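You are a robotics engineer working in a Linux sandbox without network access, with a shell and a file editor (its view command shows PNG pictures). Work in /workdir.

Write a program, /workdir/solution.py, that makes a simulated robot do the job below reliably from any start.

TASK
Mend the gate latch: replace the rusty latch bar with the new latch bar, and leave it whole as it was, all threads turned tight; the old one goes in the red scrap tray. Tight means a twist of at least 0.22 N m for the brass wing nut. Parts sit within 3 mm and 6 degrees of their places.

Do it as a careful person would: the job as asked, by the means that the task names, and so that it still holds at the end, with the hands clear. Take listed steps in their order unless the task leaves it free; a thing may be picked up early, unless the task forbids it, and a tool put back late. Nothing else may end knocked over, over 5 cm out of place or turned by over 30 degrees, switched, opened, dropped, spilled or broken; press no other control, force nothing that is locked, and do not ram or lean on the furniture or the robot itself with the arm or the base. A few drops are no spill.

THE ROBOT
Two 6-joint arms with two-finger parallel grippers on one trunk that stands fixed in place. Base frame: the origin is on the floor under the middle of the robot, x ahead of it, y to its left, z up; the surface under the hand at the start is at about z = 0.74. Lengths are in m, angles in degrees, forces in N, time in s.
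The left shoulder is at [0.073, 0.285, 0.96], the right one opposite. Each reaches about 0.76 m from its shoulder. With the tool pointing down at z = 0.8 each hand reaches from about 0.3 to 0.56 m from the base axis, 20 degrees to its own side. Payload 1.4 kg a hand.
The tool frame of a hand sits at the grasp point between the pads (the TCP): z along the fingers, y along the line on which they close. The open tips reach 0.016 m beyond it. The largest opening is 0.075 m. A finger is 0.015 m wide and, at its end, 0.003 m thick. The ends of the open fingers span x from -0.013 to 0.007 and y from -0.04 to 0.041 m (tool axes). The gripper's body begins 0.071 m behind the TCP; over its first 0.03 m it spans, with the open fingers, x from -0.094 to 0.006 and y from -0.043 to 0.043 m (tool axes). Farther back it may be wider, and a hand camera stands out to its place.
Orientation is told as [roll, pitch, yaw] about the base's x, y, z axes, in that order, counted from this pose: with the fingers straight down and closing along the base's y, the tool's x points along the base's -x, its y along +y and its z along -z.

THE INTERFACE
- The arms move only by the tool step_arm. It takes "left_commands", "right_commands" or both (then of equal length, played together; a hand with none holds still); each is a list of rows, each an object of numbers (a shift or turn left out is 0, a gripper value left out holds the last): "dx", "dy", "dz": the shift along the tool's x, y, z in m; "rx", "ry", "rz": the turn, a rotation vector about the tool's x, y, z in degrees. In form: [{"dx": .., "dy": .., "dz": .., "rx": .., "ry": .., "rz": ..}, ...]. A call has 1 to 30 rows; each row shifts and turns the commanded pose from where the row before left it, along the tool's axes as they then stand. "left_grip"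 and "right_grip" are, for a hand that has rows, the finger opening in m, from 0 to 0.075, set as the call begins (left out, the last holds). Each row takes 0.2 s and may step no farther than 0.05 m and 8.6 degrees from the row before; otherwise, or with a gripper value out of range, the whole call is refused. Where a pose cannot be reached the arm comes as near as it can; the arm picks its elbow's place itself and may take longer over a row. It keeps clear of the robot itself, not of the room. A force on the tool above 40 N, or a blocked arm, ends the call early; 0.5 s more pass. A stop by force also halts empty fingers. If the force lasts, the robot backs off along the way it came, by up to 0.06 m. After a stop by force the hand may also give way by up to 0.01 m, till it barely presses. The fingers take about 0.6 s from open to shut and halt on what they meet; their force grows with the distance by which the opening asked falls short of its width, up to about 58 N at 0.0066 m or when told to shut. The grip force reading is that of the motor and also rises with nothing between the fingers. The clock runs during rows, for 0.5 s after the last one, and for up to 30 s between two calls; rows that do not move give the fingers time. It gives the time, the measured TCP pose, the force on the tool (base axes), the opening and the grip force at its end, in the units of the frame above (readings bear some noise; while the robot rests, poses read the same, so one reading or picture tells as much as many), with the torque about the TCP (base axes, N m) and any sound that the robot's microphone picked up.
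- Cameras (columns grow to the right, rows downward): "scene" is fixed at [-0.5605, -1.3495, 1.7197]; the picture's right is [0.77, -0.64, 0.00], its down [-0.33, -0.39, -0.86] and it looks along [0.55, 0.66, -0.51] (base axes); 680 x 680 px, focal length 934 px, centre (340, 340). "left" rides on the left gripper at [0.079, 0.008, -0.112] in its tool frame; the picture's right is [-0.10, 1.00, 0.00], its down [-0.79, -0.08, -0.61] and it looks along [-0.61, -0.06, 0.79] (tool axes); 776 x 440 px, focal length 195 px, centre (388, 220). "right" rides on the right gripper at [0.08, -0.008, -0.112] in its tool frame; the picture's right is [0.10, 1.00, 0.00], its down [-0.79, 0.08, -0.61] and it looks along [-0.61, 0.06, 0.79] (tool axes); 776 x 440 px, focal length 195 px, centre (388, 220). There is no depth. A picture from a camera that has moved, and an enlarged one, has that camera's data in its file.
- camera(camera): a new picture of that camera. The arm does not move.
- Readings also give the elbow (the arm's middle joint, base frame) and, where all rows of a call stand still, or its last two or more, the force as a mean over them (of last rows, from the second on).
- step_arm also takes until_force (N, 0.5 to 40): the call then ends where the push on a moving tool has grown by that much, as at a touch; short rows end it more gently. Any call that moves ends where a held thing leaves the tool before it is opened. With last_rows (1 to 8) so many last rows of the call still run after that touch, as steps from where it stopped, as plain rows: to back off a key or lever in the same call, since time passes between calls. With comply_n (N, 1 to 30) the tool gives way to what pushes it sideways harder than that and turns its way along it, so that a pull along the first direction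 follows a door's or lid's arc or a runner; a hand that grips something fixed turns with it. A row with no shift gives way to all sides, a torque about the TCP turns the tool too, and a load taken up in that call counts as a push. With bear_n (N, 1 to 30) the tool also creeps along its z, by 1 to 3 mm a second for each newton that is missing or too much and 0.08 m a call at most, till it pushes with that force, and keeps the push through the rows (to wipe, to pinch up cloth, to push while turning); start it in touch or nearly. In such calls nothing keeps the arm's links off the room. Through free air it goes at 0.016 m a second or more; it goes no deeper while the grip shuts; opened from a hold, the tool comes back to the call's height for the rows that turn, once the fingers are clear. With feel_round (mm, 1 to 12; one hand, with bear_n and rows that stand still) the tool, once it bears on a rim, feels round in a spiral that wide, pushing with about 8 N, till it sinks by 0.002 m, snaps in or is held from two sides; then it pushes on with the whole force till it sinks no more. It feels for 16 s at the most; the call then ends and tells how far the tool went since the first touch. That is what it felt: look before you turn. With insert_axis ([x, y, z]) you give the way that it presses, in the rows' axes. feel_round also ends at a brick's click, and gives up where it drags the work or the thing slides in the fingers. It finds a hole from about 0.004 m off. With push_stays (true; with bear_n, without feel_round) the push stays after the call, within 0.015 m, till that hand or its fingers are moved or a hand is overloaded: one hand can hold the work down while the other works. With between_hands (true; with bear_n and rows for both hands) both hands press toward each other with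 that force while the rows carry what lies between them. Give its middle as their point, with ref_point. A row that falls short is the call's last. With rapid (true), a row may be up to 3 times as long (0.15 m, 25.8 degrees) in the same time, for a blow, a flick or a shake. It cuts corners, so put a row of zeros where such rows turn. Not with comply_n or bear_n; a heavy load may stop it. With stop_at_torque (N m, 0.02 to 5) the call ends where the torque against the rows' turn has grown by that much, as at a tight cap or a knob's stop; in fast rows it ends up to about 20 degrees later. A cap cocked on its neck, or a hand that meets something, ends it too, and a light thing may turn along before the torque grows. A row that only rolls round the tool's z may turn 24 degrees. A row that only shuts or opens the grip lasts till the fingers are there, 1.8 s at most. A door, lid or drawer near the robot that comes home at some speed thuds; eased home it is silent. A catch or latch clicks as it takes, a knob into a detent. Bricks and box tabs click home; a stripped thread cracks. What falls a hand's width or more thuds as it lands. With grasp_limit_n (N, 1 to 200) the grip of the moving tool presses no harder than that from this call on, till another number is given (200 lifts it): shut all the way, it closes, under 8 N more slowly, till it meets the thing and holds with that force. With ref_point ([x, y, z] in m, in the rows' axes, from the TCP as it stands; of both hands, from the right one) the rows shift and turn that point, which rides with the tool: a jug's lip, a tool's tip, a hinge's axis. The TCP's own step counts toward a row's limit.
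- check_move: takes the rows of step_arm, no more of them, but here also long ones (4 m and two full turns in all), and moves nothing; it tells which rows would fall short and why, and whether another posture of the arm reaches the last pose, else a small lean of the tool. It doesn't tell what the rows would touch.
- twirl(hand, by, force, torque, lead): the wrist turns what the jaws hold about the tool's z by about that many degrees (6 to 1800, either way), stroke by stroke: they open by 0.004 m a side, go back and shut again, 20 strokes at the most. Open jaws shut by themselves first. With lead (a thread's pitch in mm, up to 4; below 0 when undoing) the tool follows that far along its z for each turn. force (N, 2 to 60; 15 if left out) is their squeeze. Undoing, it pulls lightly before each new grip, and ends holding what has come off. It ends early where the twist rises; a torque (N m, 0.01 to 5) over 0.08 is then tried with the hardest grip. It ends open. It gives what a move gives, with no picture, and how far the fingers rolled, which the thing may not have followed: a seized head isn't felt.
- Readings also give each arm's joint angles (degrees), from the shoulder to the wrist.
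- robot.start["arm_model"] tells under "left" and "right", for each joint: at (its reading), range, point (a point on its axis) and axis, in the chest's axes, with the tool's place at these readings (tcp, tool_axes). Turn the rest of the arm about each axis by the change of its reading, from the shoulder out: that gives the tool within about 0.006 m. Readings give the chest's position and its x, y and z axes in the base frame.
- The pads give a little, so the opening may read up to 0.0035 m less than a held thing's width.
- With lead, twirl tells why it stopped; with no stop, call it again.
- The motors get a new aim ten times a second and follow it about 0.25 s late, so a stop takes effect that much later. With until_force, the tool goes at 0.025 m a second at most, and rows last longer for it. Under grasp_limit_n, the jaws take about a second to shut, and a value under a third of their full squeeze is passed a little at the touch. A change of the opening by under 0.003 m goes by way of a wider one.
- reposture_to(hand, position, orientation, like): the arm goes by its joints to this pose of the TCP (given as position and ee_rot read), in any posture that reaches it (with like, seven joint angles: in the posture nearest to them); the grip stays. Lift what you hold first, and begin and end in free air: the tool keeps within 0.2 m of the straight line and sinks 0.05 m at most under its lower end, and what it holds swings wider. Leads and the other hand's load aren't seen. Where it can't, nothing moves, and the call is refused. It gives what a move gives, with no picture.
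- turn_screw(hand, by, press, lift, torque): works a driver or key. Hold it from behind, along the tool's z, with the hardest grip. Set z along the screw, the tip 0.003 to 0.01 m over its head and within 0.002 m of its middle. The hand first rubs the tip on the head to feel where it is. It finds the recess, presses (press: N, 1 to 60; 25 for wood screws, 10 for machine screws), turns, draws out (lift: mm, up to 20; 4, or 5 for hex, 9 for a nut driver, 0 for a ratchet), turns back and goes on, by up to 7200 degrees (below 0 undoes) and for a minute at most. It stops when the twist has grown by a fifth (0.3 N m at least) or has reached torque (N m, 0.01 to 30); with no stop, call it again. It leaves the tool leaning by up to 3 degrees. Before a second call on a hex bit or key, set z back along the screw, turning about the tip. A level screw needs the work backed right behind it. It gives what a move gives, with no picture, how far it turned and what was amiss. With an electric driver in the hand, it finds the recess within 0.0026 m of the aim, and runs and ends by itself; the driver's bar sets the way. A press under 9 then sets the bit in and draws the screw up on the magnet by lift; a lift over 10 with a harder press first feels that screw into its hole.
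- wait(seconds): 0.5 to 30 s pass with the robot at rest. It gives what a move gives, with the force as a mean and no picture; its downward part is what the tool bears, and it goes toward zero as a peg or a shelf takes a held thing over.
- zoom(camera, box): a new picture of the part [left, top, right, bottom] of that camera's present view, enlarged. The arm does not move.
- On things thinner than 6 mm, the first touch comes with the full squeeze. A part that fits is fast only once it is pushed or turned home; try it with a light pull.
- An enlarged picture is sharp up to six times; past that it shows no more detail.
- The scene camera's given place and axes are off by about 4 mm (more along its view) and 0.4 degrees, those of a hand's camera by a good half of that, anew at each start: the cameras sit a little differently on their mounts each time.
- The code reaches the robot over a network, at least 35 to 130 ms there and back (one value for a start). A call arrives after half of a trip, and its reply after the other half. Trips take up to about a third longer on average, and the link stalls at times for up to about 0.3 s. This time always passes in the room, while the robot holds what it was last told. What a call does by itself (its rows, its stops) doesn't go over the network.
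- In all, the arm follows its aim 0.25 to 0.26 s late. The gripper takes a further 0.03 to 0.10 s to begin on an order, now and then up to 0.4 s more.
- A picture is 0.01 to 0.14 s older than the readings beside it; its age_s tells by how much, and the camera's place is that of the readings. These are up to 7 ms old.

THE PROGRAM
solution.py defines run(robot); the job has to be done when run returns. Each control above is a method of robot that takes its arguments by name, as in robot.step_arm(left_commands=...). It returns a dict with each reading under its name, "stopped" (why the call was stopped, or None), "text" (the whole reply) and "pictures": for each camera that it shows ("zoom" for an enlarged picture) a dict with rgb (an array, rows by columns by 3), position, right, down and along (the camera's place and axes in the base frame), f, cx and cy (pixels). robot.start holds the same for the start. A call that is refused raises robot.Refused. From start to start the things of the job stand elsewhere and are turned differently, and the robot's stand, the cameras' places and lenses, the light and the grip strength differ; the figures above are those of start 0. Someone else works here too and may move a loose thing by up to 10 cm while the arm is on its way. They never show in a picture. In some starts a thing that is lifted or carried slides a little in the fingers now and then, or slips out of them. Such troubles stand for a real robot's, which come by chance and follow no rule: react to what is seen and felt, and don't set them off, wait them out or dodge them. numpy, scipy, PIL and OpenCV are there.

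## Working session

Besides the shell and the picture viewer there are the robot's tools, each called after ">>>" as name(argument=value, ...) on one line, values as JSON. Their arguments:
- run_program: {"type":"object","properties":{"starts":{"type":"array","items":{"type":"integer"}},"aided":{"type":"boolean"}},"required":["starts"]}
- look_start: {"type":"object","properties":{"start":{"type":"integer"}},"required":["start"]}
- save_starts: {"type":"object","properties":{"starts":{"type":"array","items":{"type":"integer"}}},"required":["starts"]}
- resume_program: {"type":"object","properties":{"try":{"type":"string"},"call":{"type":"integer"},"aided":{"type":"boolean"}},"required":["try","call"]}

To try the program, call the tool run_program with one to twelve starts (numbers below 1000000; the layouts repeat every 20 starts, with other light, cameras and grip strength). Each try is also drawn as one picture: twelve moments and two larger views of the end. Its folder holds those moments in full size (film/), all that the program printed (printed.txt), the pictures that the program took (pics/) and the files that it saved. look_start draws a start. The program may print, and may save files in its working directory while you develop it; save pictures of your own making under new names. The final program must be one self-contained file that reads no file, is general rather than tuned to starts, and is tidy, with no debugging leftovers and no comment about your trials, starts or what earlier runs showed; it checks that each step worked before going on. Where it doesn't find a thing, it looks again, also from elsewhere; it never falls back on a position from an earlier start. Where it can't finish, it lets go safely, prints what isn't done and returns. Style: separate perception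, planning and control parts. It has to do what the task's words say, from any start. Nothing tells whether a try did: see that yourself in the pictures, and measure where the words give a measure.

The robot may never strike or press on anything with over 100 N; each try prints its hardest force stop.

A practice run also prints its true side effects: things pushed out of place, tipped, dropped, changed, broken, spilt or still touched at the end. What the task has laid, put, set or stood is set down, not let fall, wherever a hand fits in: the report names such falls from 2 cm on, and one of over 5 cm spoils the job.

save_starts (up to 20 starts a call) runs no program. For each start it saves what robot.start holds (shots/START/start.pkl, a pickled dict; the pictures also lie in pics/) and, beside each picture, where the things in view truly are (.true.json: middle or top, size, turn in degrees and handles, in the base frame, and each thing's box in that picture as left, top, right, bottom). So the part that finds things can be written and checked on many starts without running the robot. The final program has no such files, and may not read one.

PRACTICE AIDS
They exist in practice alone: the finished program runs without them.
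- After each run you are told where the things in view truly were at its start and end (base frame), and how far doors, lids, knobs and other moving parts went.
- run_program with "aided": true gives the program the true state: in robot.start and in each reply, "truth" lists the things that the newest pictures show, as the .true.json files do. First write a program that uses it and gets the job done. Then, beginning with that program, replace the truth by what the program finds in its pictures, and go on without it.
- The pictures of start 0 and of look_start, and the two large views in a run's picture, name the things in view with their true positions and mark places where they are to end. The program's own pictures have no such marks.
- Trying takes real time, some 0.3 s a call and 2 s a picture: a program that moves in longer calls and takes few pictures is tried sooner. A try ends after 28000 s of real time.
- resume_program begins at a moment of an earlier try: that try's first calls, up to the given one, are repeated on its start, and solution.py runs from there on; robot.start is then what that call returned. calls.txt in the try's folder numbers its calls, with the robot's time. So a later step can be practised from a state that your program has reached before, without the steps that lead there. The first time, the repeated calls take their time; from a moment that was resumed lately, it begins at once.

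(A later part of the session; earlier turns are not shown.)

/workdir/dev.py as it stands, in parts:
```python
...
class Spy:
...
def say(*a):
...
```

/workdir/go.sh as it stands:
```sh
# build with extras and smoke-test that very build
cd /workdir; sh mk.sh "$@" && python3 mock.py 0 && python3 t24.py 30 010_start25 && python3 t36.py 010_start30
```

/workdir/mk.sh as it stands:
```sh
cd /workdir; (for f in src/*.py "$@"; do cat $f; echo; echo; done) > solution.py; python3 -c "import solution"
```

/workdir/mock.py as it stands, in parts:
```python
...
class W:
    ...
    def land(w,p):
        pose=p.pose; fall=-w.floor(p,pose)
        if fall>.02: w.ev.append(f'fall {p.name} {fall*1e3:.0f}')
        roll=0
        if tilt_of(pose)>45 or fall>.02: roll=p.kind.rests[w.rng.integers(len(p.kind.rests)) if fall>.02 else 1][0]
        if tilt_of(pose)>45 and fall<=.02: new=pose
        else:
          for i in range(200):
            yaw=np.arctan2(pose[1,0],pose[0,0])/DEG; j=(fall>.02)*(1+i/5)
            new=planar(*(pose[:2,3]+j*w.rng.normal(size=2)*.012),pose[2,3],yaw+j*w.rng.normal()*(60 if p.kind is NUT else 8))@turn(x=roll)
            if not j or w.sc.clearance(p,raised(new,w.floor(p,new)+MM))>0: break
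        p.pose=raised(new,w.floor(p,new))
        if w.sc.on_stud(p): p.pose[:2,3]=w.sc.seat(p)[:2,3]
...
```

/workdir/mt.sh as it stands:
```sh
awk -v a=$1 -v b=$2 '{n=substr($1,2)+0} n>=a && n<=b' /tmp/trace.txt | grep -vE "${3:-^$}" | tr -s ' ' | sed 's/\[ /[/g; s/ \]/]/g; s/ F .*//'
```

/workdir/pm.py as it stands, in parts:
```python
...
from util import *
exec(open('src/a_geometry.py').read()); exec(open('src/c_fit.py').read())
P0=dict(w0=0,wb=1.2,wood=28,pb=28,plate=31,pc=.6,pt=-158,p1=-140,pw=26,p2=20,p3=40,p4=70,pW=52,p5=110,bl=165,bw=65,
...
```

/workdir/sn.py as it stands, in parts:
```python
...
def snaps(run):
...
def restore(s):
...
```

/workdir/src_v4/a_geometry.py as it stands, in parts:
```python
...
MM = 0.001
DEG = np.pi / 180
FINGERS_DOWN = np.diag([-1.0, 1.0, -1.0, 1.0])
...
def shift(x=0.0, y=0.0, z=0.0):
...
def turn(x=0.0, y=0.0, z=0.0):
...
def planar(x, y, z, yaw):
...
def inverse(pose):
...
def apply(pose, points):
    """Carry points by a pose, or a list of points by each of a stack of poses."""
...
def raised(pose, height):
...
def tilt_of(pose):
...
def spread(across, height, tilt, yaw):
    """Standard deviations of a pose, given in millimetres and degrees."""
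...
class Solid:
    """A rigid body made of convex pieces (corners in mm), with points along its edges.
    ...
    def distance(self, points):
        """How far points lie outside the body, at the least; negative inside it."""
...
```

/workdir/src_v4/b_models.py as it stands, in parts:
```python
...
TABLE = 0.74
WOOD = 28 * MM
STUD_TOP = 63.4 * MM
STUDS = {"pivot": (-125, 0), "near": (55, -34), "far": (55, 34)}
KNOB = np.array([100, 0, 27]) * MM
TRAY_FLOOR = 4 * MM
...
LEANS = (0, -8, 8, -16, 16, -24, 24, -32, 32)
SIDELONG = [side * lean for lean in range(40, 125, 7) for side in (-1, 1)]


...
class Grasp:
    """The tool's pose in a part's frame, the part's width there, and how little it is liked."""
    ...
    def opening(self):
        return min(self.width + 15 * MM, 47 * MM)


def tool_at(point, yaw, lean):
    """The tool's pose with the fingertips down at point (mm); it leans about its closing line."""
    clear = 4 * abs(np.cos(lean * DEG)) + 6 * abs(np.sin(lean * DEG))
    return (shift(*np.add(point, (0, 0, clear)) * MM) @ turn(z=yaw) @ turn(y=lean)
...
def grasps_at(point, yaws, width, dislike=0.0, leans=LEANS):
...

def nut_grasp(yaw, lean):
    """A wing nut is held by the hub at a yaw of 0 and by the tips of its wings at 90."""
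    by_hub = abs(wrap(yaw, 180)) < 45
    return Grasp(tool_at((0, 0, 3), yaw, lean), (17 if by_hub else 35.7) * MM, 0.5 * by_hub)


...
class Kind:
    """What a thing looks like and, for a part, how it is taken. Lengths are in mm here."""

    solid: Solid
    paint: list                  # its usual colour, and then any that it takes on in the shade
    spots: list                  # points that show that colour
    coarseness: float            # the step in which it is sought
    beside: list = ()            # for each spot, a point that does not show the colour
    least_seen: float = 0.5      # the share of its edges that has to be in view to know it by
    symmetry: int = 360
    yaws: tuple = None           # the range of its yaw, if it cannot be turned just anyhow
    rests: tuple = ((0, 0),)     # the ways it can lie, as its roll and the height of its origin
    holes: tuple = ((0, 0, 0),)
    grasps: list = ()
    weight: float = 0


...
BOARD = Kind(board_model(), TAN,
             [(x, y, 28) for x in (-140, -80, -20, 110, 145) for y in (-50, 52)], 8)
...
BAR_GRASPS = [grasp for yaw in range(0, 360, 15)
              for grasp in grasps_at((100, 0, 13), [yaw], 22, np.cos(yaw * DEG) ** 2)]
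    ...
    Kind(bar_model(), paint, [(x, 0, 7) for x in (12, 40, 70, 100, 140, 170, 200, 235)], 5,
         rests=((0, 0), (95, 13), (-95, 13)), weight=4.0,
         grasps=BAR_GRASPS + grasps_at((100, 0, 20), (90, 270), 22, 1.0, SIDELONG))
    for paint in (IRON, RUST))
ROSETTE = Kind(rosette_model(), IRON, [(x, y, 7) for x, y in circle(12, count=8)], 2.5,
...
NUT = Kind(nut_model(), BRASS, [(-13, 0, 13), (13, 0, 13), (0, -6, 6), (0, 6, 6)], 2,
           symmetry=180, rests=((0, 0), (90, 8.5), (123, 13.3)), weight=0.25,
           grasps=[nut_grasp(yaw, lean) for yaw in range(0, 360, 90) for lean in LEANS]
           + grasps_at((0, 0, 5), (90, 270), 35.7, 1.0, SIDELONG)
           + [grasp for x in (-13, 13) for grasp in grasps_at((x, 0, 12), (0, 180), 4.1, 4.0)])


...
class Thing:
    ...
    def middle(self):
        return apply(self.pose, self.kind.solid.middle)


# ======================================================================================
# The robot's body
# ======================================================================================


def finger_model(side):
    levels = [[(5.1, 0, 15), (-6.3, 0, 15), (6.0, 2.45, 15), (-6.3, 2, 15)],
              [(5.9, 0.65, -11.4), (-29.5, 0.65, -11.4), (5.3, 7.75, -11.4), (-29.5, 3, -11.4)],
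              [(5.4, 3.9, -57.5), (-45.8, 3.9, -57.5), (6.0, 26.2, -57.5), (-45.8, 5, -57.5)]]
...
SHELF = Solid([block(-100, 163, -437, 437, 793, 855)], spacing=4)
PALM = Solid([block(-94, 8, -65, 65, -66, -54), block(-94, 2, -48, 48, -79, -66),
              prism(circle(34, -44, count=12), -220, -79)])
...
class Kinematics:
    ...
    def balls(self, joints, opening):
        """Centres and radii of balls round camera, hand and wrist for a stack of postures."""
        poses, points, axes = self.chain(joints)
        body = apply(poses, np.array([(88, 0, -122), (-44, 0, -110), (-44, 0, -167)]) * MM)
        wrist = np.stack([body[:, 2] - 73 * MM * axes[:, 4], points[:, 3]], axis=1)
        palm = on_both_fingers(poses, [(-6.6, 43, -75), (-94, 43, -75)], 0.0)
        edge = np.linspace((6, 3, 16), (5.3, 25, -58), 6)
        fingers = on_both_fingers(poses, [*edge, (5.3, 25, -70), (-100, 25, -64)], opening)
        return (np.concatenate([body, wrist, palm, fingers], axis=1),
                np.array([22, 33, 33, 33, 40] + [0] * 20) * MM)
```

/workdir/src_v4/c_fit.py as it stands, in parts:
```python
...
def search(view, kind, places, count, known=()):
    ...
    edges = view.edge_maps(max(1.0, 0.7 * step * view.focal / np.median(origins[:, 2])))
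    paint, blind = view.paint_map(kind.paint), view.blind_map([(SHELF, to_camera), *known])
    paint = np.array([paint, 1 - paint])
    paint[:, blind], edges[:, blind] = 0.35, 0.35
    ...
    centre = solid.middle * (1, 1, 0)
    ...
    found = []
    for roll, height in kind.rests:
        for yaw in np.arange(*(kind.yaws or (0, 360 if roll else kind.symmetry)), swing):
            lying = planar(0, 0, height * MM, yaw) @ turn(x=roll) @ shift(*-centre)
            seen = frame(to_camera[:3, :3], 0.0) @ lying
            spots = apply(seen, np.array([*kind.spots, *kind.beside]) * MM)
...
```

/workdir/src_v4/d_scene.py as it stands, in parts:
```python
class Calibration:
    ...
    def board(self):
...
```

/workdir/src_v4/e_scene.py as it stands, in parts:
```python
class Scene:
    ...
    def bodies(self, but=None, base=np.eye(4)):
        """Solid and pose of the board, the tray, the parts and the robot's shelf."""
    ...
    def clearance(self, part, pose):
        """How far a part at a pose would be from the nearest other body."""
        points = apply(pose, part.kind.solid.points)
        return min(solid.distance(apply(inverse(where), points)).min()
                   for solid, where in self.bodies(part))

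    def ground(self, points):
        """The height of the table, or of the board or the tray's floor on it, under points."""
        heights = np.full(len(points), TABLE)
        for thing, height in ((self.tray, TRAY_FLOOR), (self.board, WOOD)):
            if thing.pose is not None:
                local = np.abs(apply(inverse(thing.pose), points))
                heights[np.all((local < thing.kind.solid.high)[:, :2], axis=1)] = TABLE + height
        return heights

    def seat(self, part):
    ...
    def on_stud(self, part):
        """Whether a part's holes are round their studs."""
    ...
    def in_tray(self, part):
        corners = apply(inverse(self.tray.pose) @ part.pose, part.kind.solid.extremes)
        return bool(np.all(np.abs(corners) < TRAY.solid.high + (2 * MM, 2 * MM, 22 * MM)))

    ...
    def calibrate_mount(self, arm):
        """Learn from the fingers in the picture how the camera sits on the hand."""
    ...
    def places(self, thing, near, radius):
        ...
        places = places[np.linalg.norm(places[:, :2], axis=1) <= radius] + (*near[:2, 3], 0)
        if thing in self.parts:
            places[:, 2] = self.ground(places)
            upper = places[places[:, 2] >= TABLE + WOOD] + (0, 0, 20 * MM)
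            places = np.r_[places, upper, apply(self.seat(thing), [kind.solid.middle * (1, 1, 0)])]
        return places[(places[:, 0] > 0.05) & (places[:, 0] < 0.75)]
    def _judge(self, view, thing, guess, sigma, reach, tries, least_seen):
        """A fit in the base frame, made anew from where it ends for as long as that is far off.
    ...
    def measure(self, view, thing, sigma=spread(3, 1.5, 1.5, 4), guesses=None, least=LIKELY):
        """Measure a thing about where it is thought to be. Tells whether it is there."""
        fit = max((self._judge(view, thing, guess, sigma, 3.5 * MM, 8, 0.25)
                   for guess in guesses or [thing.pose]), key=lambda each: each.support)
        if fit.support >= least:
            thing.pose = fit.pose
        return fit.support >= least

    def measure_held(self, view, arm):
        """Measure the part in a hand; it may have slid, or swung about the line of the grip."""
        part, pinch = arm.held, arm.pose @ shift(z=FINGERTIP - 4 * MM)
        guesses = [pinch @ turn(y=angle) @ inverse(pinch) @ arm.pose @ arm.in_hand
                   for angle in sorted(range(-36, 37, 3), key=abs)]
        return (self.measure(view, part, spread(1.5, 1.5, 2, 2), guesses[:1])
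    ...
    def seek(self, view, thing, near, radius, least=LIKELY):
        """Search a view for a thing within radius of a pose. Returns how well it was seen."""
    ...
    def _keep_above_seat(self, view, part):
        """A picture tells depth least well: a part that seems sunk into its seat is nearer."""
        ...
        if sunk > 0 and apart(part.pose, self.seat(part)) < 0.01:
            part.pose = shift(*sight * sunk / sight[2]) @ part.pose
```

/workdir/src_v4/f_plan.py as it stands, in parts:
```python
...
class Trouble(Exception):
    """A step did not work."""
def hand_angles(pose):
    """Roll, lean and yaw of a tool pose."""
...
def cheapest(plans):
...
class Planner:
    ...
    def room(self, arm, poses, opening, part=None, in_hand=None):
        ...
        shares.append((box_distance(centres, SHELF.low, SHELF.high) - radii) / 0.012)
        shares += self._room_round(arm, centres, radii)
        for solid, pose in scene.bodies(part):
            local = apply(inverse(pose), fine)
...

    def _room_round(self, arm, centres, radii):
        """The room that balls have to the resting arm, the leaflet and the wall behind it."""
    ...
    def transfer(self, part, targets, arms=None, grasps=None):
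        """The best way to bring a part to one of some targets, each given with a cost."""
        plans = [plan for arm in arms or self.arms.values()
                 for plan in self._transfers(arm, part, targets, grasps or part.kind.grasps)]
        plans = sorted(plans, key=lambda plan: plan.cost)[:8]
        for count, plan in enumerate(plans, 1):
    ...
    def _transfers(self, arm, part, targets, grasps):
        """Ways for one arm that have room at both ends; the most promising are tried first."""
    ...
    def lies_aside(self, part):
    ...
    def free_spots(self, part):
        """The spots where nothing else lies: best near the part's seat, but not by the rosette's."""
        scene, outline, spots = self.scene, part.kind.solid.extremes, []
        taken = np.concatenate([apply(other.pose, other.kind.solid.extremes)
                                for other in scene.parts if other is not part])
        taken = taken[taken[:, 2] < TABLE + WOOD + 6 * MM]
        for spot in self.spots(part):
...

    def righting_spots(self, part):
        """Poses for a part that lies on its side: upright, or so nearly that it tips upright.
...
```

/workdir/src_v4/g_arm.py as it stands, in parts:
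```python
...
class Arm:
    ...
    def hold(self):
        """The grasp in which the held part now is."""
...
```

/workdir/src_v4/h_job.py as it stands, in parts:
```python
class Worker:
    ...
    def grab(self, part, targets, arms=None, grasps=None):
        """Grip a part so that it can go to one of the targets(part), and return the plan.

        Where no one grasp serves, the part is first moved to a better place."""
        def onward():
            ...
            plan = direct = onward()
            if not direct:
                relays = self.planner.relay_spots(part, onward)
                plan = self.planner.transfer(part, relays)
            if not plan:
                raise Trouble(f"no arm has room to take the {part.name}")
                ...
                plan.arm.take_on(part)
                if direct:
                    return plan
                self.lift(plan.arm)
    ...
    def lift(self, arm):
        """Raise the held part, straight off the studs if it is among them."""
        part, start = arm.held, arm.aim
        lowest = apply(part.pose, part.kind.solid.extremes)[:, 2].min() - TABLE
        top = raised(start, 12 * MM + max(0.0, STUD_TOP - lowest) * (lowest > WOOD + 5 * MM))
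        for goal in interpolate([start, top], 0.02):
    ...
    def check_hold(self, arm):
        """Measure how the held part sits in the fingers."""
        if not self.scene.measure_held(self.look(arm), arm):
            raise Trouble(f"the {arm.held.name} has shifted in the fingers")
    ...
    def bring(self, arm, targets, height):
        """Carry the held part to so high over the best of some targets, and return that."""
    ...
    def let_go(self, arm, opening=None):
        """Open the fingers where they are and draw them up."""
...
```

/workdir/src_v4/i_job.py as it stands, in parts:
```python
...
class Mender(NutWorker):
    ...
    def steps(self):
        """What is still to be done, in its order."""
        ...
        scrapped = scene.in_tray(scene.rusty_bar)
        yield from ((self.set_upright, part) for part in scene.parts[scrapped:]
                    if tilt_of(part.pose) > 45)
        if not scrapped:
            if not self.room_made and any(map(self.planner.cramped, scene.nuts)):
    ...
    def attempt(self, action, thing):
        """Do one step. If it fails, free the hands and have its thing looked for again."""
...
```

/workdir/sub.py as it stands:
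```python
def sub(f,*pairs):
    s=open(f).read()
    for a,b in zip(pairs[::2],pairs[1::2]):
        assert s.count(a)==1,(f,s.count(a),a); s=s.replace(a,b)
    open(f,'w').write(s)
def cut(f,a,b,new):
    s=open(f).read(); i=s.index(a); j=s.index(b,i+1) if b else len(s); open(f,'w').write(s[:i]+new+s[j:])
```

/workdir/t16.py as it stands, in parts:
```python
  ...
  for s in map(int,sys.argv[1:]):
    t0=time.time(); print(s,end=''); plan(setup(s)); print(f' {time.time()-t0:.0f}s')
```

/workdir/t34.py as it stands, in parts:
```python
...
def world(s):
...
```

```bash
cd /workdir && cat > e.py <<'E'
from sub import *
sub('src/b_models.py',
'''SIDELONG = [side * lean for lean in range(40, 125, 7) for side in (-1, 1)]
''','''WING_DOWN = 19
''',
'''def nut_grasp(yaw, lean):''','''def resting(roll=0, spin=0, height=0):
    """The pose over the ground of a part that is rolled over, and spun about its own axis."""
    return shift(z=height * MM) @ turn(x=roll) @ turn(z=spin)


def sidelong_grasps(x, z, height, yaws, width, dislike=0.0):
    """Grasps at a point of a part that lies on either side with its origin so high."""
    return [Grasp(inverse(resting(90 * side, 0, height)) @ grasp.pose, grasp.width, dislike)
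            for side in (-1, 1)
            for grasp in grasps_at((x, -side * z, 1.5), yaws, width, leans=range(-48, 49, 8))]


def nut_grasp(yaw, lean):''',
'''    rests: tuple = ((0, 0),)     # the ways it can lie, as its roll and the height of its origin
    holes: tuple = ((0, 0, 0),)
    grasps: list = ()
''','''    rests: tuple = (resting(),)  # the ways it can lie
    holes: tuple = ((0, 0, 0),)
    grasps: list = ()
    sidelong: list = ()          # its grasps when it has toppled
''',
'''         rests=((0, 0), (95, 13), (-95, 13)), weight=4.0,
         grasps=BAR_GRASPS + grasps_at((100, 0, 20), (90, 270), 22, 1.0, SIDELONG))
''','''         rests=(resting(), resting(95, 0, 13), resting(-95, 0, 13)), weight=4.0,
         grasps=BAR_GRASPS, sidelong=sidelong_grasps(100, 26, 11, (90, 270), 22))
''',
'''           symmetry=180, rests=((0, 0), (90, 8.5), (123, 13.3)), weight=0.25,
           grasps=[nut_grasp(yaw, lean) for yaw in range(0, 360, 90) for lean in LEANS]
           + grasps_at((0, 0, 5), (90, 270), 35.7, 1.0, SIDELONG)
           + [grasp for x in (-13, 13) for grasp in grasps_at((x, 0, 12), (0, 180), 4.1, 4.0)])
''','''           symmetry=180, weight=0.25,
           rests=(resting(), resting(90, WING_DOWN, 8.5), resting(90, -WING_DOWN, 8.5),
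                  resting(123, 0, 13.3)),
           grasps=[nut_grasp(yaw, lean) for yaw in range(0, 360, 90) for lean in LEANS]
           + [grasp for x in (-13, 13) for grasp in grasps_at((x, 0, 12), (0, 180), 4.1, 4.0)],
           sidelong=sidelong_grasps(0, 12, 8.5, (90, 270), 35.7)
           + sidelong_grasps(0, 7.5, 8.5, (0, 180), 15.5, 3.0))
''',
'''        return apply(self.pose, self.kind.solid.middle)

''','''        return apply(self.pose, self.kind.solid.middle)

    @property
    def outline(self):
        return apply(self.pose, self.kind.solid.extremes)

    @property
    def toppled(self):
        return bool(self.kind.sidelong) and tilt_of(self.pose) > 45

''',
'''        return min(self.width + 15 * MM, 47 * MM)
''','''        return min(self.width + 15 * MM, 47 * MM)

    @property
    def sidelong(self):
        return tilt_of(self.pose @ FINGERS_DOWN) > 41
''')
sub('src/c_fit.py',
'''    for roll, height in kind.rests:
        for yaw in np.arange(*(kind.yaws or (0, 360 if roll else kind.symmetry)), swing):
            lying = planar(0, 0, height * MM, yaw) @ turn(x=roll) @ shift(*-centre)
''','''    for rest in kind.rests:
        for yaw in np.arange(*(kind.yaws or (0, 360 if tilt_of(rest) else kind.symmetry)), swing):
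            lying = turn(z=yaw) @ rest @ shift(*-centre)
''')
sub('src/e_scene.py',
'''        """The height of the table, or of the board or the tray's floor on it, under points."""
        heights = np.full(len(points), TABLE)
        for thing, height in ((self.tray, TRAY_FLOOR), (self.board, WOOD)):
            if thing.pose is not None:
                local = np.abs(apply(inverse(thing.pose), points))
                heights[np.all((local < thing.kind.solid.high)[:, :2], axis=1)] = TABLE + height
        return heights
''','''        """The height of the table, the tray's floor, the board or its plate under points."""
        heights = np.full(len(points), TABLE)
        for thing, height in ((self.tray, TRAY_FLOOR), (self.board, WOOD)):
            if thing.pose is not None:
                local = apply(inverse(thing.pose), points) * (1, 1, 0)
                heights[np.all(np.abs(local) < thing.kind.solid.high, axis=1)] = TABLE + height
        return heights + PLATE * (BOARD.solid.distance(local + (0, 0, WOOD + PLATE / 2)) < 0)
''',
'''        """Measure a thing about where it is thought to be. Tells whether it is there."""
        fit = max((self._judge(view, thing, guess, sigma, 3.5 * MM, 8, 0.25)
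                   for guess in guesses or [thing.pose]), key=lambda each: each.support)
        if fit.support >= least:
            thing.pose = fit.pose
        return fit.support >= least
''','''        """Measure a thing about where it is thought to be. Tells whether it is there."""
        if thing.toppled and not guesses:
            guesses = [thing.pose @ turn(z=spin) for spin in (0, -WING_DOWN, WING_DOWN)]
            seen = self.measure(view, thing, spread(3, 3, 4, 4), guesses, least - 0.1)
            self._keep_on_ground(view, thing)
            return seen
        fit = max((self._judge(view, thing, guess, sigma, 3.5 * MM, 8, 0.25)
                   for guess in guesses or [thing.pose]), key=lambda each: each.support)
        if fit.support >= least:
            thing.pose = fit.pose
        return fit.support >= least
''',
'''        if thing in self.parts:
            self._keep_above_seat(view, thing)
        if thing is self.tray:
''','''        if thing.toppled:
            self._keep_on_ground(view, thing)
        elif thing in self.parts:
            self._keep_above_seat(view, thing)
        elif thing is self.tray:
''',
'''            part.pose = shift(*sight * sunk / sight[2]) @ part.pose
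''','''            part.pose = shift(*sight * sunk / sight[2]) @ part.pose

    def _keep_on_ground(self, view, part):
        """A toppled part touches the ground. It is taken as level, whichever wing is down."""
        part.pose = part.pose @ turn(z=-np.arctan(part.pose[2, 0] / part.pose[2, 1]) / DEG)
        sunk = self.ground(part.middle[None])[0] - part.outline[:, 2].min()
        sight = view.pose[:3, 3] - part.middle
        if abs(sunk) < 0.02:
            part.pose = shift(*sight * sunk / sight[2]) @ part.pose
''')
sub('src/b_models.py','''STUD_TOP = 63.4 * MM
''','''PLATE = 3 * MM
STUD_TOP = 63.4 * MM
''')
sub('src/f_plan.py',
'''        plans = [plan for arm in arms or self.arms.values()
                 for plan in self._transfers(arm, part, targets, grasps or part.kind.grasps)]
''','''        grasps = grasps or (part.kind.sidelong if part.toppled else part.kind.grasps)
        plans = [plan for arm in arms or self.arms.values()
                 for plan in self._transfers(arm, part, targets, grasps)]
''',
'''        shares += self._room_round(arm, centres, radii)
''','''        shares += self._room_round(arm, centres, radii) + self._headroom(poses, part)
''',
'''    def _room_round(self, arm, centres, radii):''','''    def _headroom(self, poses, part):
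        """The room that the palm and the camera have over what stands up from the board."""
        lowest = apply(poses, [*PALM.corners[0], CAMERA + (0.02, 0, 0.03)])[..., 2].min()
        tops = np.concatenate([apply(pose, solid.extremes)
                               for solid, pose in self.scene.bodies(part)])
        tops = tops[(tops[:, 2] > lowest - 8 * MM) & (tops[:, 0] > SHELF.high[0])]
        if not len(tops):
            return []
        tops = (tops - poses[:, None, :3, 3]) @ poses[:, :3, :3]
        return [(PALM.distance(tops) + 2 * MM) / 0.01,
                (np.linalg.norm(tops - CAMERA, axis=2) - 0.028) / 0.01]

    def _room_round(self, arm, centres, radii):''')
cut('src/f_plan.py','    def righting_spots(self, part):',None,'''    def rolled_spots(self, part, rolls):
        """Poses for a part on the free spots, rolled toward its side by each of some angles."""
        rests = [turn(x=roll) for roll in rolls]
        rests = [raised(rest, -apply(rest, part.kind.solid.points)[:, 2].min()) for rest in rests]
        return [(spot @ rest, cost + (tilt_of(rest) / 30) ** 2)
                for spot, cost in self.free_spots(part) for rest in rests]

    def righting_spots(self, part):
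        """Poses for a part that has toppled: upright, or so nearly that it tips upright."""
        return self.rolled_spots(part, (0, 18, -18, 32, -32))

    def relay_spots(self, part, onward):
        """Some free spots that a part can be brought to, from which onward() finds a transfer."""
        actual, spots, targets = part.pose, self.rolled_spots(part, [90 * part.toppled]), []
        if self.transfer(part, spots):
            for part.pose, cost in spots[::1 + 4 * (len(spots) > 24)]:
                if plan := onward():
                    targets.append((part.pose, cost + 0.3 * plan.cost))
        part.pose = actual
        return targets
''')
sub('src/b_models.py','''PALM = Solid(''','''CAMERA = np.array([88, 0, -122]) * MM
PALM = Solid(''',
'''        body = apply(poses, np.array([(88, 0, -122), (-44, 0, -110), (-44, 0, -167)]) * MM)
''','''        body = apply(poses, [CAMERA, (-0.044, 0, -0.11), (-0.044, 0, -0.167)])
''')
sub('src/h_job.py','''        """Measure how the held part sits in the fingers."""
''','''        """Measure how the held part sits in the fingers, unless it is only being set upright."""
        if arm.hold.sidelong:
            return
''')
sub('src/i_job.py','''        yield from ((self.set_upright, part) for part in scene.parts[scrapped:]
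                    if tilt_of(part.pose) > 45)
''','''        yield from ((self.set_upright, part) for part in scene.parts[scrapped:] if part.toppled)
''')
E
python3 e.py && sh mk.sh && cat > t42.py <<'E'
# planner: righting a toppled nut from random places
import time
from t34 import *
for s in map(int,sys.argv[1:]):
    rng=np.random.default_rng(s); out=[]
    for i in range(6):
        m=world(s); sc=m.scene; pl=m.planner; nut=sc.nuts[rng.integers(3)]
        if i%2:
            for p in sc.nuts+[sc.strap,sc.rosette]:
                if p is not nut and (p.kind is NUT or i==1): p.pose=min(pl.free_spots(p),key=lambda x:x[1])[0]
        while 1:
            c=apply(sc.board.pose,(rng.uniform(-.18,.14),rng.uniform(-.11,.11) if i>3 else rng.uniform(-.06,.06),0)); 
            nut.pose=planar(*c[:2],sc.ground(c[None])[0],rng.uniform(0,360))@(resting(123,0,13.3) if i==2 else resting(90,0,8.55))
            if sc.clearance(nut,raised(nut.pose,MM))>0: break
        t0=time.time(); onward=lambda: pl.transfer(nut,pl.righting_spots(nut)); o=f'{(inverse(sc.board.pose)@nut.pose)[:2,3].round(3)*1e3}'.replace('.','').replace(' ',',').replace(',,',',')
        def d(p): return f' {p.arm.side[0]}{"a"*(p.grasp.width<.02)}{hand_angles(nut.pose@p.grasp.pose)[1]:.0f}>{hand_angles(p.target@p.grasp.pose)[1]:.0f} c{p.cost:.0f}'
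        p=onward()
        if not p:
            r=pl.relay_spots(nut,onward); p=pl.transfer(nut,r)
            if p: o+=f' R{len(r)}'+d(p); nut.pose=p.target; p=onward()
            else: o+=f' NONE{len(r)} x{c[0]:.2f}'
        if p: o+=d(p)
        out.append(o+f' {time.time()-t0:.0f}s')
    print(s,' |'.join(out),flush=True)
E
cat par.sh; time sh par.sh t42.py
```

```text
export OMP_NUM_THREADS=1 OPENBLAS_NUM_THREADS=1; python3 $1 0 1 2 3 4 5 6 7 8 9 > /tmp/a 2>&1 & python3 $1 10 11 12 13 14 15 16 17 18 19 >/tmp/b 2>&1; wait; cat /tmp/a /tmp/b
0 [-94,-55] r16>-42 c4 1s |[,81,-60] r-24>34 c5 1s |[139,58] R14 r-9>24 c15 r-24>34 c4 19s |[28,23] NONE0 x0.40 1s |[-66,16] NONE0 x0.40 1s |[105,-60] r-24>34 c4 1s
1 [124,-43] r-32>26 c4 1s |[-129,,56] l-48>10 c6 1s |[114,-55] r41>-50 c14 1s |[-33,-53] l-24>34 c4 1s |[,10,-53] l-16>42 c20 3s |[-119,-92] r-16>42 c4 1s
2 [-84,38] r-16>42 c17 2s |[-162,-27] r8>-50 c6 1s |[-29,23] NONE0 x0.36 1s |[-147,-36] r-24>34 c7 1s |[-148,-102] R14 ra0>0 c15 r8>-50 c6 28s |[-57,104] l-24>34 c24 8s
3 [-150,,-8] l32>-26 c4 1s |[-170,,25] NONE0 x0.44 1s |[31,52] R14 r-15>-48 c19 l8>-50 c5 26s |[,22,-24] R9 ra0>0 c18 l-32>26 c4 13s |[63,83] R14 ra-16>-16 c27 l-16>42 c5 27s |[-133,,44] l-0>-58 c28 1s
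4 [-16,57] r-32>26 c5 1s |[,14,-15] l-8>50 c25 1s |[135,-16] r41>-50 c16 1s |[117,-39] r-0>-58 c13 1s |[122,36] r-0>-58 c12 2s |[-23,39] r16>-42 c16 1s
5 [-163,-14] l32>-26 c4 1s |[,29,-32] R7 ra8>8 c15 r16>-42 c5 11s |[107,41] R12 r-15>-48 c23 r-24>34 c6 29s |[-22,21] r-32>26 c18 1s |[-93,84] R12 l-16>-16 c25 r-24>34 c5 33s |[37,81] R9 r-16>-16 c13 r-32>26 c5 17s
6 [-74,22] r-32>26 c18 1s |[-163,,42] l16>-42 c5 1s |[85,34] r49>-42 c16 1s |[-114,,42] l16>-42 c7 2s |[,8,-40] R15 ra-16>-16 c15 l-8>50 c6 28s |[131,-49] r-32>26 c4 1s
7 [107,33] r8>-50 c9 1s |[,16,-55] r24>-34 c8 1s |[-31,50] R14 r-17>16 c17 r-32>26 c4 21s |[,36,-42] r24>-34 c4 1s |[-51,-89] R14 ra-16>-16 c14 r-24>34 c4 22s |[-111,,38] R9 r-16>-16 c13 r8>-50 c5 14s
8 [136,-22] r-0>58 c14 2s |[-61,-47] r40>-18 c12 1s |[112,-42] R15 r-15>-48 c19 r8>-50 c5 18s |[-89,-58] r16>-42 c4 0s |[-54,26] R15 ra0>0 c15 r24>-34 c4 18s |[,14,-61] r-0>-58 c15 1s
9 [114,-57] r16>-42 c10 1s |[86,58] R4 ra-16>-16 c16 l16>-42 c6 6s |[136,46] r49>-42 c12 1s |[-151,-16] R6 l16>16 c15 l-24>34 c5 10s |[-140,102] l16>-42 c18 3s |[,70,-93] NONE0 x0.16 1s
10 [-114,,39] r-0>-58 c18 3s |[-134,,29] r-16>42 c15 4s |[-108,,42] R14 l-15>-48 c15 r-32>26 c5 30s |[-132,-44] R10 ra16>16 c25 r-32>26 c5 15s |[,66,107] r-16>42 c19 3s |[-93,80] R9 la-8>-8 c40 l-0>58 c33 21s
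11 [-133,,51] r16>-42 c10 1s |[-138,,54] r-32>26 c4 1s |[-16,20] R14 r17>-16 c18 r16>-42 c4 29s |[-136,,35] R6 ra-8>-8 c15 l32>-26 c5 19s |[-67,20] r24>-34 c16 1s |[77,81] R6 ra-16>-16 c30 r-40>18 c14 18s
12 [123,-37] r8>-50 c16 2s |[-68,-32] NONE0 x0.19 1s |[107,43] R9 r9>-24 c16 r24>-34 c4 14s |[102,-52] r-24>34 c7 1s |[-116,-80] NONE0 x0.13 1s |[-126,,62] l-8>50 c22 1s
13 [94,37] R14 ra-0>-0 c15 r-16>42 c5 26s |[-155,,54] l-24>34 c6 1s |[111,58] R14 r-15>-48 c20 r8>-50 c5 23s |[-143,,38] l40>-18 c6 1s |[,69,105] r24>-34 c18 1s |[,56,108] R10 ra-24>-24 c28 r-32>26 c4 12s
14 [-129,-56] r-32>26 c5 2s |[-127,,39] r-40>18 c15 1s |[-121,-40] R14 r-9>24 c14 r-8>50 c10 19s |[,33,-26] r-40>18 c19 1s |[,40,109] r-32>26 c21 2s |[,-42,-100] R10 r-8>-8 c13 r8>-50 c5 10s
15 [,3,-42] l-0>58 c38 2s |[121,-58] NONE0 x0.18 1s |[-74,49] R15 r17>-16 c23 r-32>26 c5 31s |[130,32] R10 ra0>0 c15 r24>-34 c5 18s |[,8,-55] l-0>58 c42 2s |[108,-90] NONE0 x0.15 1s
16 [-42,-49] R9 ra16>16 c26 l24>-34 c5 20s |[,19,-57] R18 l16>16 c18 l-40>18 c5 20s |[127,58] R9 r-9>24 c18 l-0>58 c13 19s |[-50,-43] R6 ra-40>-40 c31 r-0>-58 c8 11s |[-48,39] R9 ra16>16 c15 l24>-34 c4 20s |[-156,,51] l-0>58 c13 1s
17 [139,40] r16>-42 c4 1s |[-123,-40] R8 ra0>0 c15 r-32>26 c4 10s |[-35,50] R15 r-1>32 c20 r-8>50 c7 23s |[,1,-32] r-32>26 c5 1s |[-15,-49] r-40>18 c4 1s |[-27,34] R10 la-40>-40 c22 r-0>-58 c6 14s
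18 [104,54] r32>-26 c4 1s |[,24,-45] r-32>26 c4 1s |[-53,45] R15 r-7>-40 c14 r-32>26 c5 18s |[20,42] R10 ra-8>-8 c14 r8>-50 c5 13s |[-119,-23] r-24>34 c4 1s |[-163,-105] r-24>34 c5 1s
19 [116,-27] r-48>24 c13 1s |[,-8,-23] r-32>26 c17 1s |[-165,-49] R15 l-1>32 c20 r-16>42 c6 33s |[-33,33] R9 la-24>-24 c23 l32>-26 c4 19s |[125,-29] r-32>26 c4 1s |[-42,-82] R10 la-8>-8 c17 r-40>18 c14 18s
real	9m33.707s
user	16m3.151s
sys	0m1.947s
```

```bash
cd /workdir && cat > e.py <<'E'
from sub import *
cut('src/f_plan.py','    def rolled_spots(self, part, rolls):',None,'''    def rolled_spots(self, part, roll):
        """The free spots, with the part rolled so far toward its side."""
        rest = resting(roll, 0, -apply(turn(x=roll), part.kind.solid.points)[:, 2].min() / MM)
        return [(spot @ rest, cost) for spot, cost in self.free_spots(part)]

    def righting_spots(self, part):
        """Poses for a part that has toppled: upright, or so nearly that it tips upright."""
        return [(spot, cost + (roll / 30) ** 2) for roll in (0, 18, -18, 32, -32)
                for spot, cost in self.rolled_spots(part, roll)]

    def relay_spots(self, part, onward):
        """Some free spots that a part can be brought to, from which onward() finds a transfer."""
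        actual, spots, targets = part.pose, self.rolled_spots(part, 90 * part.toppled), []
        if self.transfer(part, spots):
            for part.pose, cost in spots[::1 + 4 * (len(spots) > 24)]:
                if plan := onward():
                    targets.append((part.pose, cost + plan.cost))
        part.pose = actual
        return targets
''')
sub('src/h_job.py','''            if not direct:
                relays = self.planner.relay_spots(part, onward)
                plan = self.planner.transfer(part, relays)
''','''            if not direct or (part.toppled and direct.cost > 8):
                relays = self.planner.relay_spots(part, onward)
                plan = cheapest(filter(None, [direct, self.planner.transfer(part, relays)]))
''','''                if direct:
''','''                if plan is direct:
''','''        Where no one grasp serves, the part''','''        Where no one grasp serves well, the part''',
'''        lowest = apply(part.pose, part.kind.solid.extremes)[:, 2].min() - TABLE
''','''        lowest = part.outline[:, 2].min() - TABLE
''')
sub('src/f_plan.py','''        taken = np.concatenate([apply(other.pose, other.kind.solid.extremes)
                                for other in scene.parts if other is not part])
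''','''        taken = np.concatenate([other.outline for other in scene.parts if other is not part])
''')
sub('src/e_scene.py','''        corners = apply(inverse(self.tray.pose) @ part.pose, part.kind.solid.extremes)
''','''        corners = apply(inverse(self.tray.pose), part.outline)
''')
E
python3 e.py && sh mk.sh && cat > t43.py <<'E'
# replay toppled-nut snaps
from sn import *
for run in sys.argv[1:]:
    out=[]; cur=None
    for s in snaps(run):
        if s['name']!='pivot wing nut' or not s['truth']: continue
        T=[t for t in s['truth'] if t['name']=='brass wing nut' and (t.get('tilt') or 0)>45]
        if not T or len(out)>13: continue
        sc,v,t=restore(s); t0=time.time()
        if s['tag']=='seek': r=sc.seek(v,t,*s['args'][:2],.6)
        elif len(s['args'])>1 or cur is None: continue
        else: t.pose=cur; r=sc.measure(v,t)
        if r: cur=t.pose
        out.append(f"{s['tag'][0]}{'w' if v.focal<250 else ''}{r:.2f}"+(f"{(t.middle-T[0]['centre'])*1e3} t{tilt_of(t.pose):.0f} y{np.degrees(np.arctan2(t.pose[1,2],t.pose[0,2])):.0f}" if r else ''))
    print(run,' | '.join(out))
E
cat p2.sh; time sh p2.sh t43.py 014_start1 014_start2 014_start3 014_start5 014_start7 014_start14
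```

```text
# p2.sh "script args" items... : split items over two processes
export OMP_NUM_THREADS=1 OPENBLAS_NUM_THREADS=1; c=$1; shift; A=""; B=""; i=0; for x in "$@"; do if [ $((i%2)) = 0 ]; then A="$A $x"; else B="$B $x"; fi; i=$((i+1)); done
python3 $c $A > /tmp/a 2>&1 & python3 $c $B > /tmp/b 2>&1; wait; cat /tmp/a /tmp/b
014_start1 s0.61[1.  0.2 0.5] t89 y64 | sw0.68[0.7 0.  0.5] t91 y65 | s0.80[0.4 0.6 0.5] t90 y64 | sw0.69[0.2 0.2 0.5] t90 y63 | s0.81[0.2 0.3 0.5] t92 y65 | sw0.68[ 0.5 -0.   0.5] t93 y64 | s0.79[0.  0.2 0.5] t90 y64 | sw0.00 | s0.76[0.  0.5 0.5] t90 y64 | sw0.75[-0.2  2.7  1.8] t76 y42 | s0.75[-0.   0.3  0.5] t91 y64 | sw0.00 | s0.77[-0.1  0.2  0.5] t90 y64 | sw0.62[0.3 0.2 0.5] t89 y64
014_start3 s0.90[0.7 0.  0.5] t90 y176 | s0.90[1.  0.4 0.5] t90 y176 | s0.90[-1.3  3.1  0.5] t90 y177 | s0.91[-1.   2.2  0.5] t90 y176 | s0.73[ 4.3  1.9 -1. ] t133 y175 | sw0.74[ 2.   0.5 -0.8] t127 y138 | s0.83[-0.7  1.2  0.5] t90 y177 | sw0.81[1.  0.6 0.3] t107 y167 | s0.82[-0.5  1.2  0.5] t90 y177 | sw0.73[-0.6  1.4  0.5] t91 y-178
014_start7 s0.71[ 1.6 -0.   0.5] t90 y-74 | sw0.60[2.6 0.1 0.5] t93 y-77 | s0.69[1.7 0.3 0.5] t90 y-74 | sw0.00 | s0.69[ 1.6 -0.2  0.5] t89 y-74 | sw0.00 | s0.68[2.7 0.6 0.5] t94 y-71 | sw0.61[3.1 0.3 0.5] t101 y-81 | s0.77[ 1.6 -0.2  0.5] t89 y-74 | sw0.00 | s0.77[ 1.8 -0.   0.5] t89 y-74 | sw0.66[1.1 2.  0.4] t105 y-69 | s0.74[ 1.9 -0.2  0.5] t90 y-73 | sw0.66[ 2.7 -1.9  2. ] t75 y-76
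014_start2 s0.74[ 2.5 -1.3  0.5] t90 y123 | sw0.67[ 3.6 -3.   0.3] t107 y121 | s0.83[ 2.5 -1.2  0.5] t89 y122 | sw0.00 | s0.76[ 2.6 -1.   0.5] t90 y122 | sw0.61[ 2.6 -1.   1.8] t76 y123 | m1.00[ 2.2 -0.9  0.5] t91 y124 | s0.77[ 2.3 -1.2  0.5] t90 y123 | sw0.62[ 2.6 -1.5  0.5] t97 y122 | s0.70[ 2.5 -0.9  0.6] t88 y122 | sw0.67[2.8 1.5 1.1] t83 y136 | s0.70[ 2.5 -1.2  0.5] t90 y121 | sw0.00 | s0.76[ 2.3 -1.3  0.5] t90 y123
014_start5 s0.84[ 1.3 -1.2  0.6] t122 y155 | m1.00[ 2.2 -1.2  0.3] t126 y154 | m1.00[ 1.6 -0.9  0.6] t122 y155 | m0.00 | s0.86[ 0.8 -1.3  0.5] t89 y-146 | s0.87[ 0.6 -1.   0.5] t90 y-146 | s0.86[ 0.7 -1.   0.5] t91 y-146 | m1.00[ 1.  -0.8  0.5] t90 y-146 | m1.00[ 1.1 -0.7  0.5] t90 y-146 | m0.00 | m0.00 | m0.00 | m0.00
014_start14 s0.75[ 1.3 -0.3  0.5] t91 y117 | sw0.69[1.3 0.2 0.7] t87 y117 | s0.68[1.5 0.4 0.5] t91 y117 | sw0.00 | s0.78[1.3 1.3 0.5] t89 y117 | sw0.69[ 0.7 -0.2  0.5] t89 y123 | s0.71[ 1.1 -0.9  0.5] t97 y115 | sw0.67[  12.8 -139.4   23.5] t117 y178 | s0.62[ 1.1 -0.4  0.5] t90 y118 | sw0.70[ 1.5 -1.4  1.4] t79 y119 | s0.77[1.  0.3 0.5] t90 y117 | sw0.00 | s0.70[ 0.7 -0.8  0.5] t96 y114 | sw0.00
real	1m43.098s
user	3m11.362s
sys	0m1.905s
```

```bash
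cd /workdir && cat > exp5.py <<'E'
def settle_part(m, part):
    sc = m.scene; seq = []
    for _ in range(9):
        if sc.board in m.lost: step = m.find, sc.board
        elif part in m.lost: step = m.find, part
        elif part.toppled: step = m.set_upright, part
        elif part.kind is NUT and sc.on_stud(part): step = m.unscrew, part
        else: return ''.join(seq) + '=OK'
        m.attempt(*step); seq.append(step[0].__name__[0] + (f'{tilt_of(part.pose):.0f}' if part not in m.lost else '!'))
        if seq[-1:] == ['f!']: break
    return ''.join(seq) + '=BAD'
def go(m):
    sc = m.scene; rng = np.random.default_rng(int(abs(m.arms['left'].read_pose[:3, 3].sum()) * 1e5)); res = []
    import io
    with contextlib.redirect_stdout(io.StringIO()):
        for a in m.arms.values(): sc.calibrate_mount(a)
        nut = sc.nuts[0]
        for _ in range(14):
            m.attempt(*next(m.steps()))
            if nut not in m.lost and m.surveyed and m.planner.lies_aside(nut): break
        for i in range(7):
            def carry(part):
                tg = [(raised(s, .015), 4 * rng.random()) for r in (62, -62) for s, _ in m.planner.rolled_spots(part, r)]
                arm = m.grab(part, lambda _: tg).arm; m.lift(arm); m.bring(arm, tg, rng.uniform(0, .008)); m.let_go(arm)
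                raise Trouble('drop')
            m.attempt(carry, nut); m.planner.mishaps.clear()
            res.append(settle_part(m, nut)); say('RESULT', res[-1])
            if 'BAD' in res[-1] or Spy.me.clock > 680: break
    print(*res)
E
sh go.sh dev.py exp5.py; sh mt.sh 0 2000 | grep -E "RESULT|TROUBLE|transfer" | tail -30
```

```text
0 FAIL 363s p60 cpu15 (0.65, 213) ['fall pivot wing nut 20'] {' w.h.get(p) is None: w.land(p)': 1, '                           ~~~~~~^^^': 1, '  File "/workdir/mock.py", line 36, in land': 1, '    new=planar(*(pose[:2,3]+j*w.rng.normal(size=2)*.012),pose[2,3],yaw+j*w.rng.normal()*(60 if p.kind is NUT else 8))@turn(x=roll)': 1, '                                                                                                                      ~~~~^^^^^^^^': 1, '  File "/workdir/solution.py", line 40, in turn': 1, '    return frame(rodrigues(np.array([x, y, z]) * DEG), 0.0)': 1, '                           ~~~~~~~~^^^^^^^^^^^': 1, 'ValueError: setting an array element with a sequence. The requested array has an inhomogeneous shape after 1 dimensions. The detected shape was (3,) + inhomogeneous part.': 1}
010_start25 [-0.1 -2.2 -0.3] 1 1 1 2 1 1 2 S1 2 2 2 1 2 1 2 1
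      [-0.3  0.4 -0.1 -0.2  0.1  2.2] [-0.2  0.2  0.2 -1.2 -0.8 -0.5]
010_start30 13 0.98 [-2.1  5.4  0. ] old [ 6.8  6.6 -9.7]
```

```bash
cd /workdir && cat > e.py <<'E'
from sub import *
sub('mock.py','''        roll=0
        if tilt_of(pose)>45 or fall>.02: roll=p.kind.rests[w.rng.integers(len(p.kind.rests)) if fall>.02 else 1][0]
        if tilt_of(pose)>45 and fall<=.02: new=pose
''','''        roll=0
        if tilt_of(pose)>45 or fall>.02: roll=tilt_of(p.kind.rests[w.rng.integers(len(p.kind.rests)) if tilt_of(pose)<45 else 1])
        if tilt_of(pose)>80 and fall<=.02: new=pose
''')
E
python3 e.py; sh go.sh dev.py exp5.py; sh mt.sh 0 2000 | grep -E "RESULT|TROUBLE|transfer" | tail -20
```

```text
010_start25 [-0.1 -2.2 -0.3] 1 1 1 2 1 1 2 S1 2 2 2 1 2 1 2 1
      [-0.3  0.4 -0.1 -0.2  0.1  2.2] [-0.2  0.2  0.2 -1.2 -0.8 -0.5]
010_start30 13 0.98 [-2.1  5.4  0. ] old [ 6.8  6.6 -9.7]
```

```bash
cd /workdir && cat > e.py <<'E'
from sub import *
cut('src/f_plan.py','    def rolled_spots(self, part, roll):','    def relay_spots','''    def rolled_spots(self, part, rolls):
        """The free spots, with the part rolled toward its side by some angles, each at a cost."""
        points = part.kind.solid.points / MM
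        rests = [(resting(roll, 0, -apply(turn(x=roll), points)[:, 2].min()), extra)
                 for roll, extra in rolls.items()]
        return [(spot @ rest, cost + extra)
                for spot, cost in self.free_spots(part) for rest, extra in rests]

    def righting_spots(self, part):
        """Poses for a part that has toppled: upright, or so nearly that it tips upright."""
        return self.rolled_spots(part, {0: 0.0, 18: 0.4, -18: 0.4, 32: 1.1, -32: 1.1})

''')
sub('src/f_plan.py','self.rolled_spots(part, 90 * part.toppled), []','self.rolled_spots(part, {90 * part.toppled: 0.0}), []')
sub('src/e_scene.py','''        points = apply(pose, part.kind.solid.points)
        return min(''','''        points = apply(pose, part.kind.solid.points[::3])
        return min(''')
sub('exp5.py','for r in (62, -62) for s, _ in m.planner.rolled_spots(part, r)]','for s, _ in m.planner.rolled_spots(part, {62: 0, -62: 0})]')
E
python3 e.py; TO=300 sh go.sh dev.py exp5.py; sh mt.sh 0 2000 | grep -E "RESULT|TROUBLE" | tail -20
```

```text
0 FAIL 255s p45 cpu78 (0.85, 8) [] {'f90s!f90s!f90s!f90s!f90=BAD': 1}
010_start25 [-0.1 -2.2 -0.3] 1 1 1 2 1 1 2 S1 2 2 2 1 2 1 2 1
      [-0.3  0.4 -0.1 -0.2  0.1  2.2] [-0.2  0.2  0.2 -1.2 -0.8 -0.5]
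010_start30 13 0.98 [-2.1  5.4  0. ] old [ 6.8  6.6 -9.7]
```

```bash
cd /workdir && TO=300 python3 mock.py 0; grep -vE "arm |align" /tmp/trace.txt | grep -A45 "TROUBLE drop" | cut -c1-150 | grep -v "transfer right" | head -40
```

```text
0 FAIL 255s p45 cpu77 (0.85, 8) [] {'f90s!f90s!f90s!f90s!f90=BAD': 1}
[84 193s] TROUBLE drop
[84 193s] -- recover
[84 193s] -- let_go right
[87 196s] == find pivot wing nut
[88 198s]   seek pivot wing nut 0.95 [] [ -14.8  -48.2  -16.5   90.  -120. ] 
[88 198s] == set_upright pivot wing nut
[88 198s] -- grab pivot wing nut 
[88 198s]   transfer left [-0. 48. 54.] [  0. -24.  -6.] c11.6
[88 198s]   transfer None
[90 201s]   measure pivot wing nut True [] [ -14.8  -48.2  -16.5   90.  -120. ] 
[91 204s]   measure pivot wing nut True [] [ -14.8  -48.2  -16.5   90.  -120. ] 
[92 206s] TROUBLE the fingers have not got the pivot wing nut
[92 206s] -- recover
[92 206s] -- let_go right
[95 209s] == find pivot wing nut
[96 210s]   seek pivot wing nut 0.95 [] [ -16.4  -47.3  -16.4   90.  -120. ] 
[96 210s] == set_upright pivot wing nut
[96 210s] -- grab pivot wing nut 
[96 210s]   transfer left [ 0. 48. 54.] [  0. -24.  -6.] c11.6
```

```bash
cd /workdir && grep -A32 -m1 "== set_upright" /tmp/trace.txt | cut -c1-150 
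```

```text
[88 198s] == set_upright pivot wing nut
[88 198s] -- grab pivot wing nut 
[88 198s]   transfer left [-0. 48. 54.] [  0. -24.  -6.] c11.6
[88 198s]   transfer right [  0.   0. -36.] [ 0.  0. -6.] c3.2
[88 198s]   transfer right [ -0. -24.  -6.] [-0. 34. 84.] c4.2
[88 198s]   transfer right [ -0. -24. 144.] [-0. 34. 84.] c5.5
[88 198s]   transfer right [ -0.  32. 114.] [  0. -26.  -6.] c4.2
[88 198s]   transfer right [ -0. -32.  84.] [-0. 26. 84.] c14.4
[88 198s]   transfer right [-0. -0. 54.] [  0. -58.  24.] c5.7
[88 198s]   transfer right [ -0. -24.  24.] [-0. 34. 84.] c4.3
[88 198s]   transfer right [-0.  8. -6.] [  0. -50.  24.] c4.6
[88 198s]   transfer right [ -0. -24. -36.] [-0. 34. 84.] c4.3
[88 198s]   transfer right [ -0. -16. 114.] [ -0.  42. 114.] c5.4
[88 198s]   transfer right [-0. 24. 84.] [  0. -34.  24.] c14.5
[88 198s]   transfer right [ -0. -16.  54.] [ -0.  42. 114.] c4.8
[88 198s]   transfer right [-0.  8. 24.] [  0. -50.  24.] c19.8
[88 198s]   transfer right [ -0. -40.  -6.] [-0. 18. -6.] c4.4
[88 198s]   transfer None
[88 198s]   transfer right [ -0.  -8. -66.] [ -0.  50. 144.] c20.9
[88 198s]   transfer right [  0.   0. -36.] [ 0.  0. 54.] c7.7
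[89 200s]    arm r 1 at [339.5 -56.2 900.    0.    0.   -0. ] off [ 0. -0. -0.  0.  0. -0.] o30.5 F [0. 0. 0.] T0.00
[90 201s]    arm r 5 at [347.8 -42.  817.6  -0.    0.  -36. ] off [-0.   0.   0.1  0.   0.  -0. ] o30.5 F [0. 0. 0.] T0.00
[90 201s]   measure pivot wing nut True [] [ -14.8  -48.2  -16.5   90.  -120. ] 
[91 204s]    arm r 5 at [347.8 -42.  785.5  -0.    0.  -36. ] off [-0. -0. -0.  0.  0. -0.] o30.5 F [0. 0. 0.] T0.00
[91 204s]   measure pivot wing nut True [] [ -14.8  -48.2  -16.5   90.  -120. ] 
[92 206s]    arm r 1 at [347.8 -42.  785.5  -0.    0.  -36. ] off [-0. -0. -0.  0.  0. -0.] o9.7 F [0. 0. 0.] T0.00
[92 206s] TROUBLE the fingers have not got the pivot wing nut
[92 206s] -- recover
[92 206s] -- let_go right
[93 206s]    arm r 1 at [347.8 -42.  785.5  -0.    0.  -36. ] off [-0.  0. -0.  0.  0. -0.] o9.7 F [0. 0. 0.] T0.00
[94 207s]    arm r 1 at [347.8 -42.  785.5  -0.    0.  -36. ] off [-0.  0. -0.  0.  0. -0.] o21.7 F [0. 0. 0.] T0.00
[95 209s]    arm r 4 at [347.8 -42.  817.5  -0.    0.  -36. ] off [-0. -0. -0. -0.  0. -0.] o21.7 F [0. 0. 0.] T0.00
[95 209s] == find pivot wing nut
```

```bash
cd /workdir && sed -i 's/(0, 180), 15.5, 3.0))/(0, 180), 13.5, 3.0))/' src/b_models.py && TO=400 sh go.sh dev.py exp5.py
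```

```text
0 FAIL 521s p87 cpu99 (0.13, 307) ['fall pivot wing nut 20'] {'f90s0=OK f90s0=OK f90s0=OK f90s0=OK f90s0=OK f90s0=OK f90s0=OK': 1}
010_start25 [-0.1 -2.2 -0.3] 1 1 1 2 1 1 2 S1 2 2 2 1 2 1 2 1
      [-0.3  0.4 -0.1 -0.2  0.1  2.2] [-0.2  0.2  0.2 -1.2 -0.8 -0.5]
010_start30 13 0.98 [-2.1  5.4  0. ] old [ 6.8  6.6 -9.7]
```

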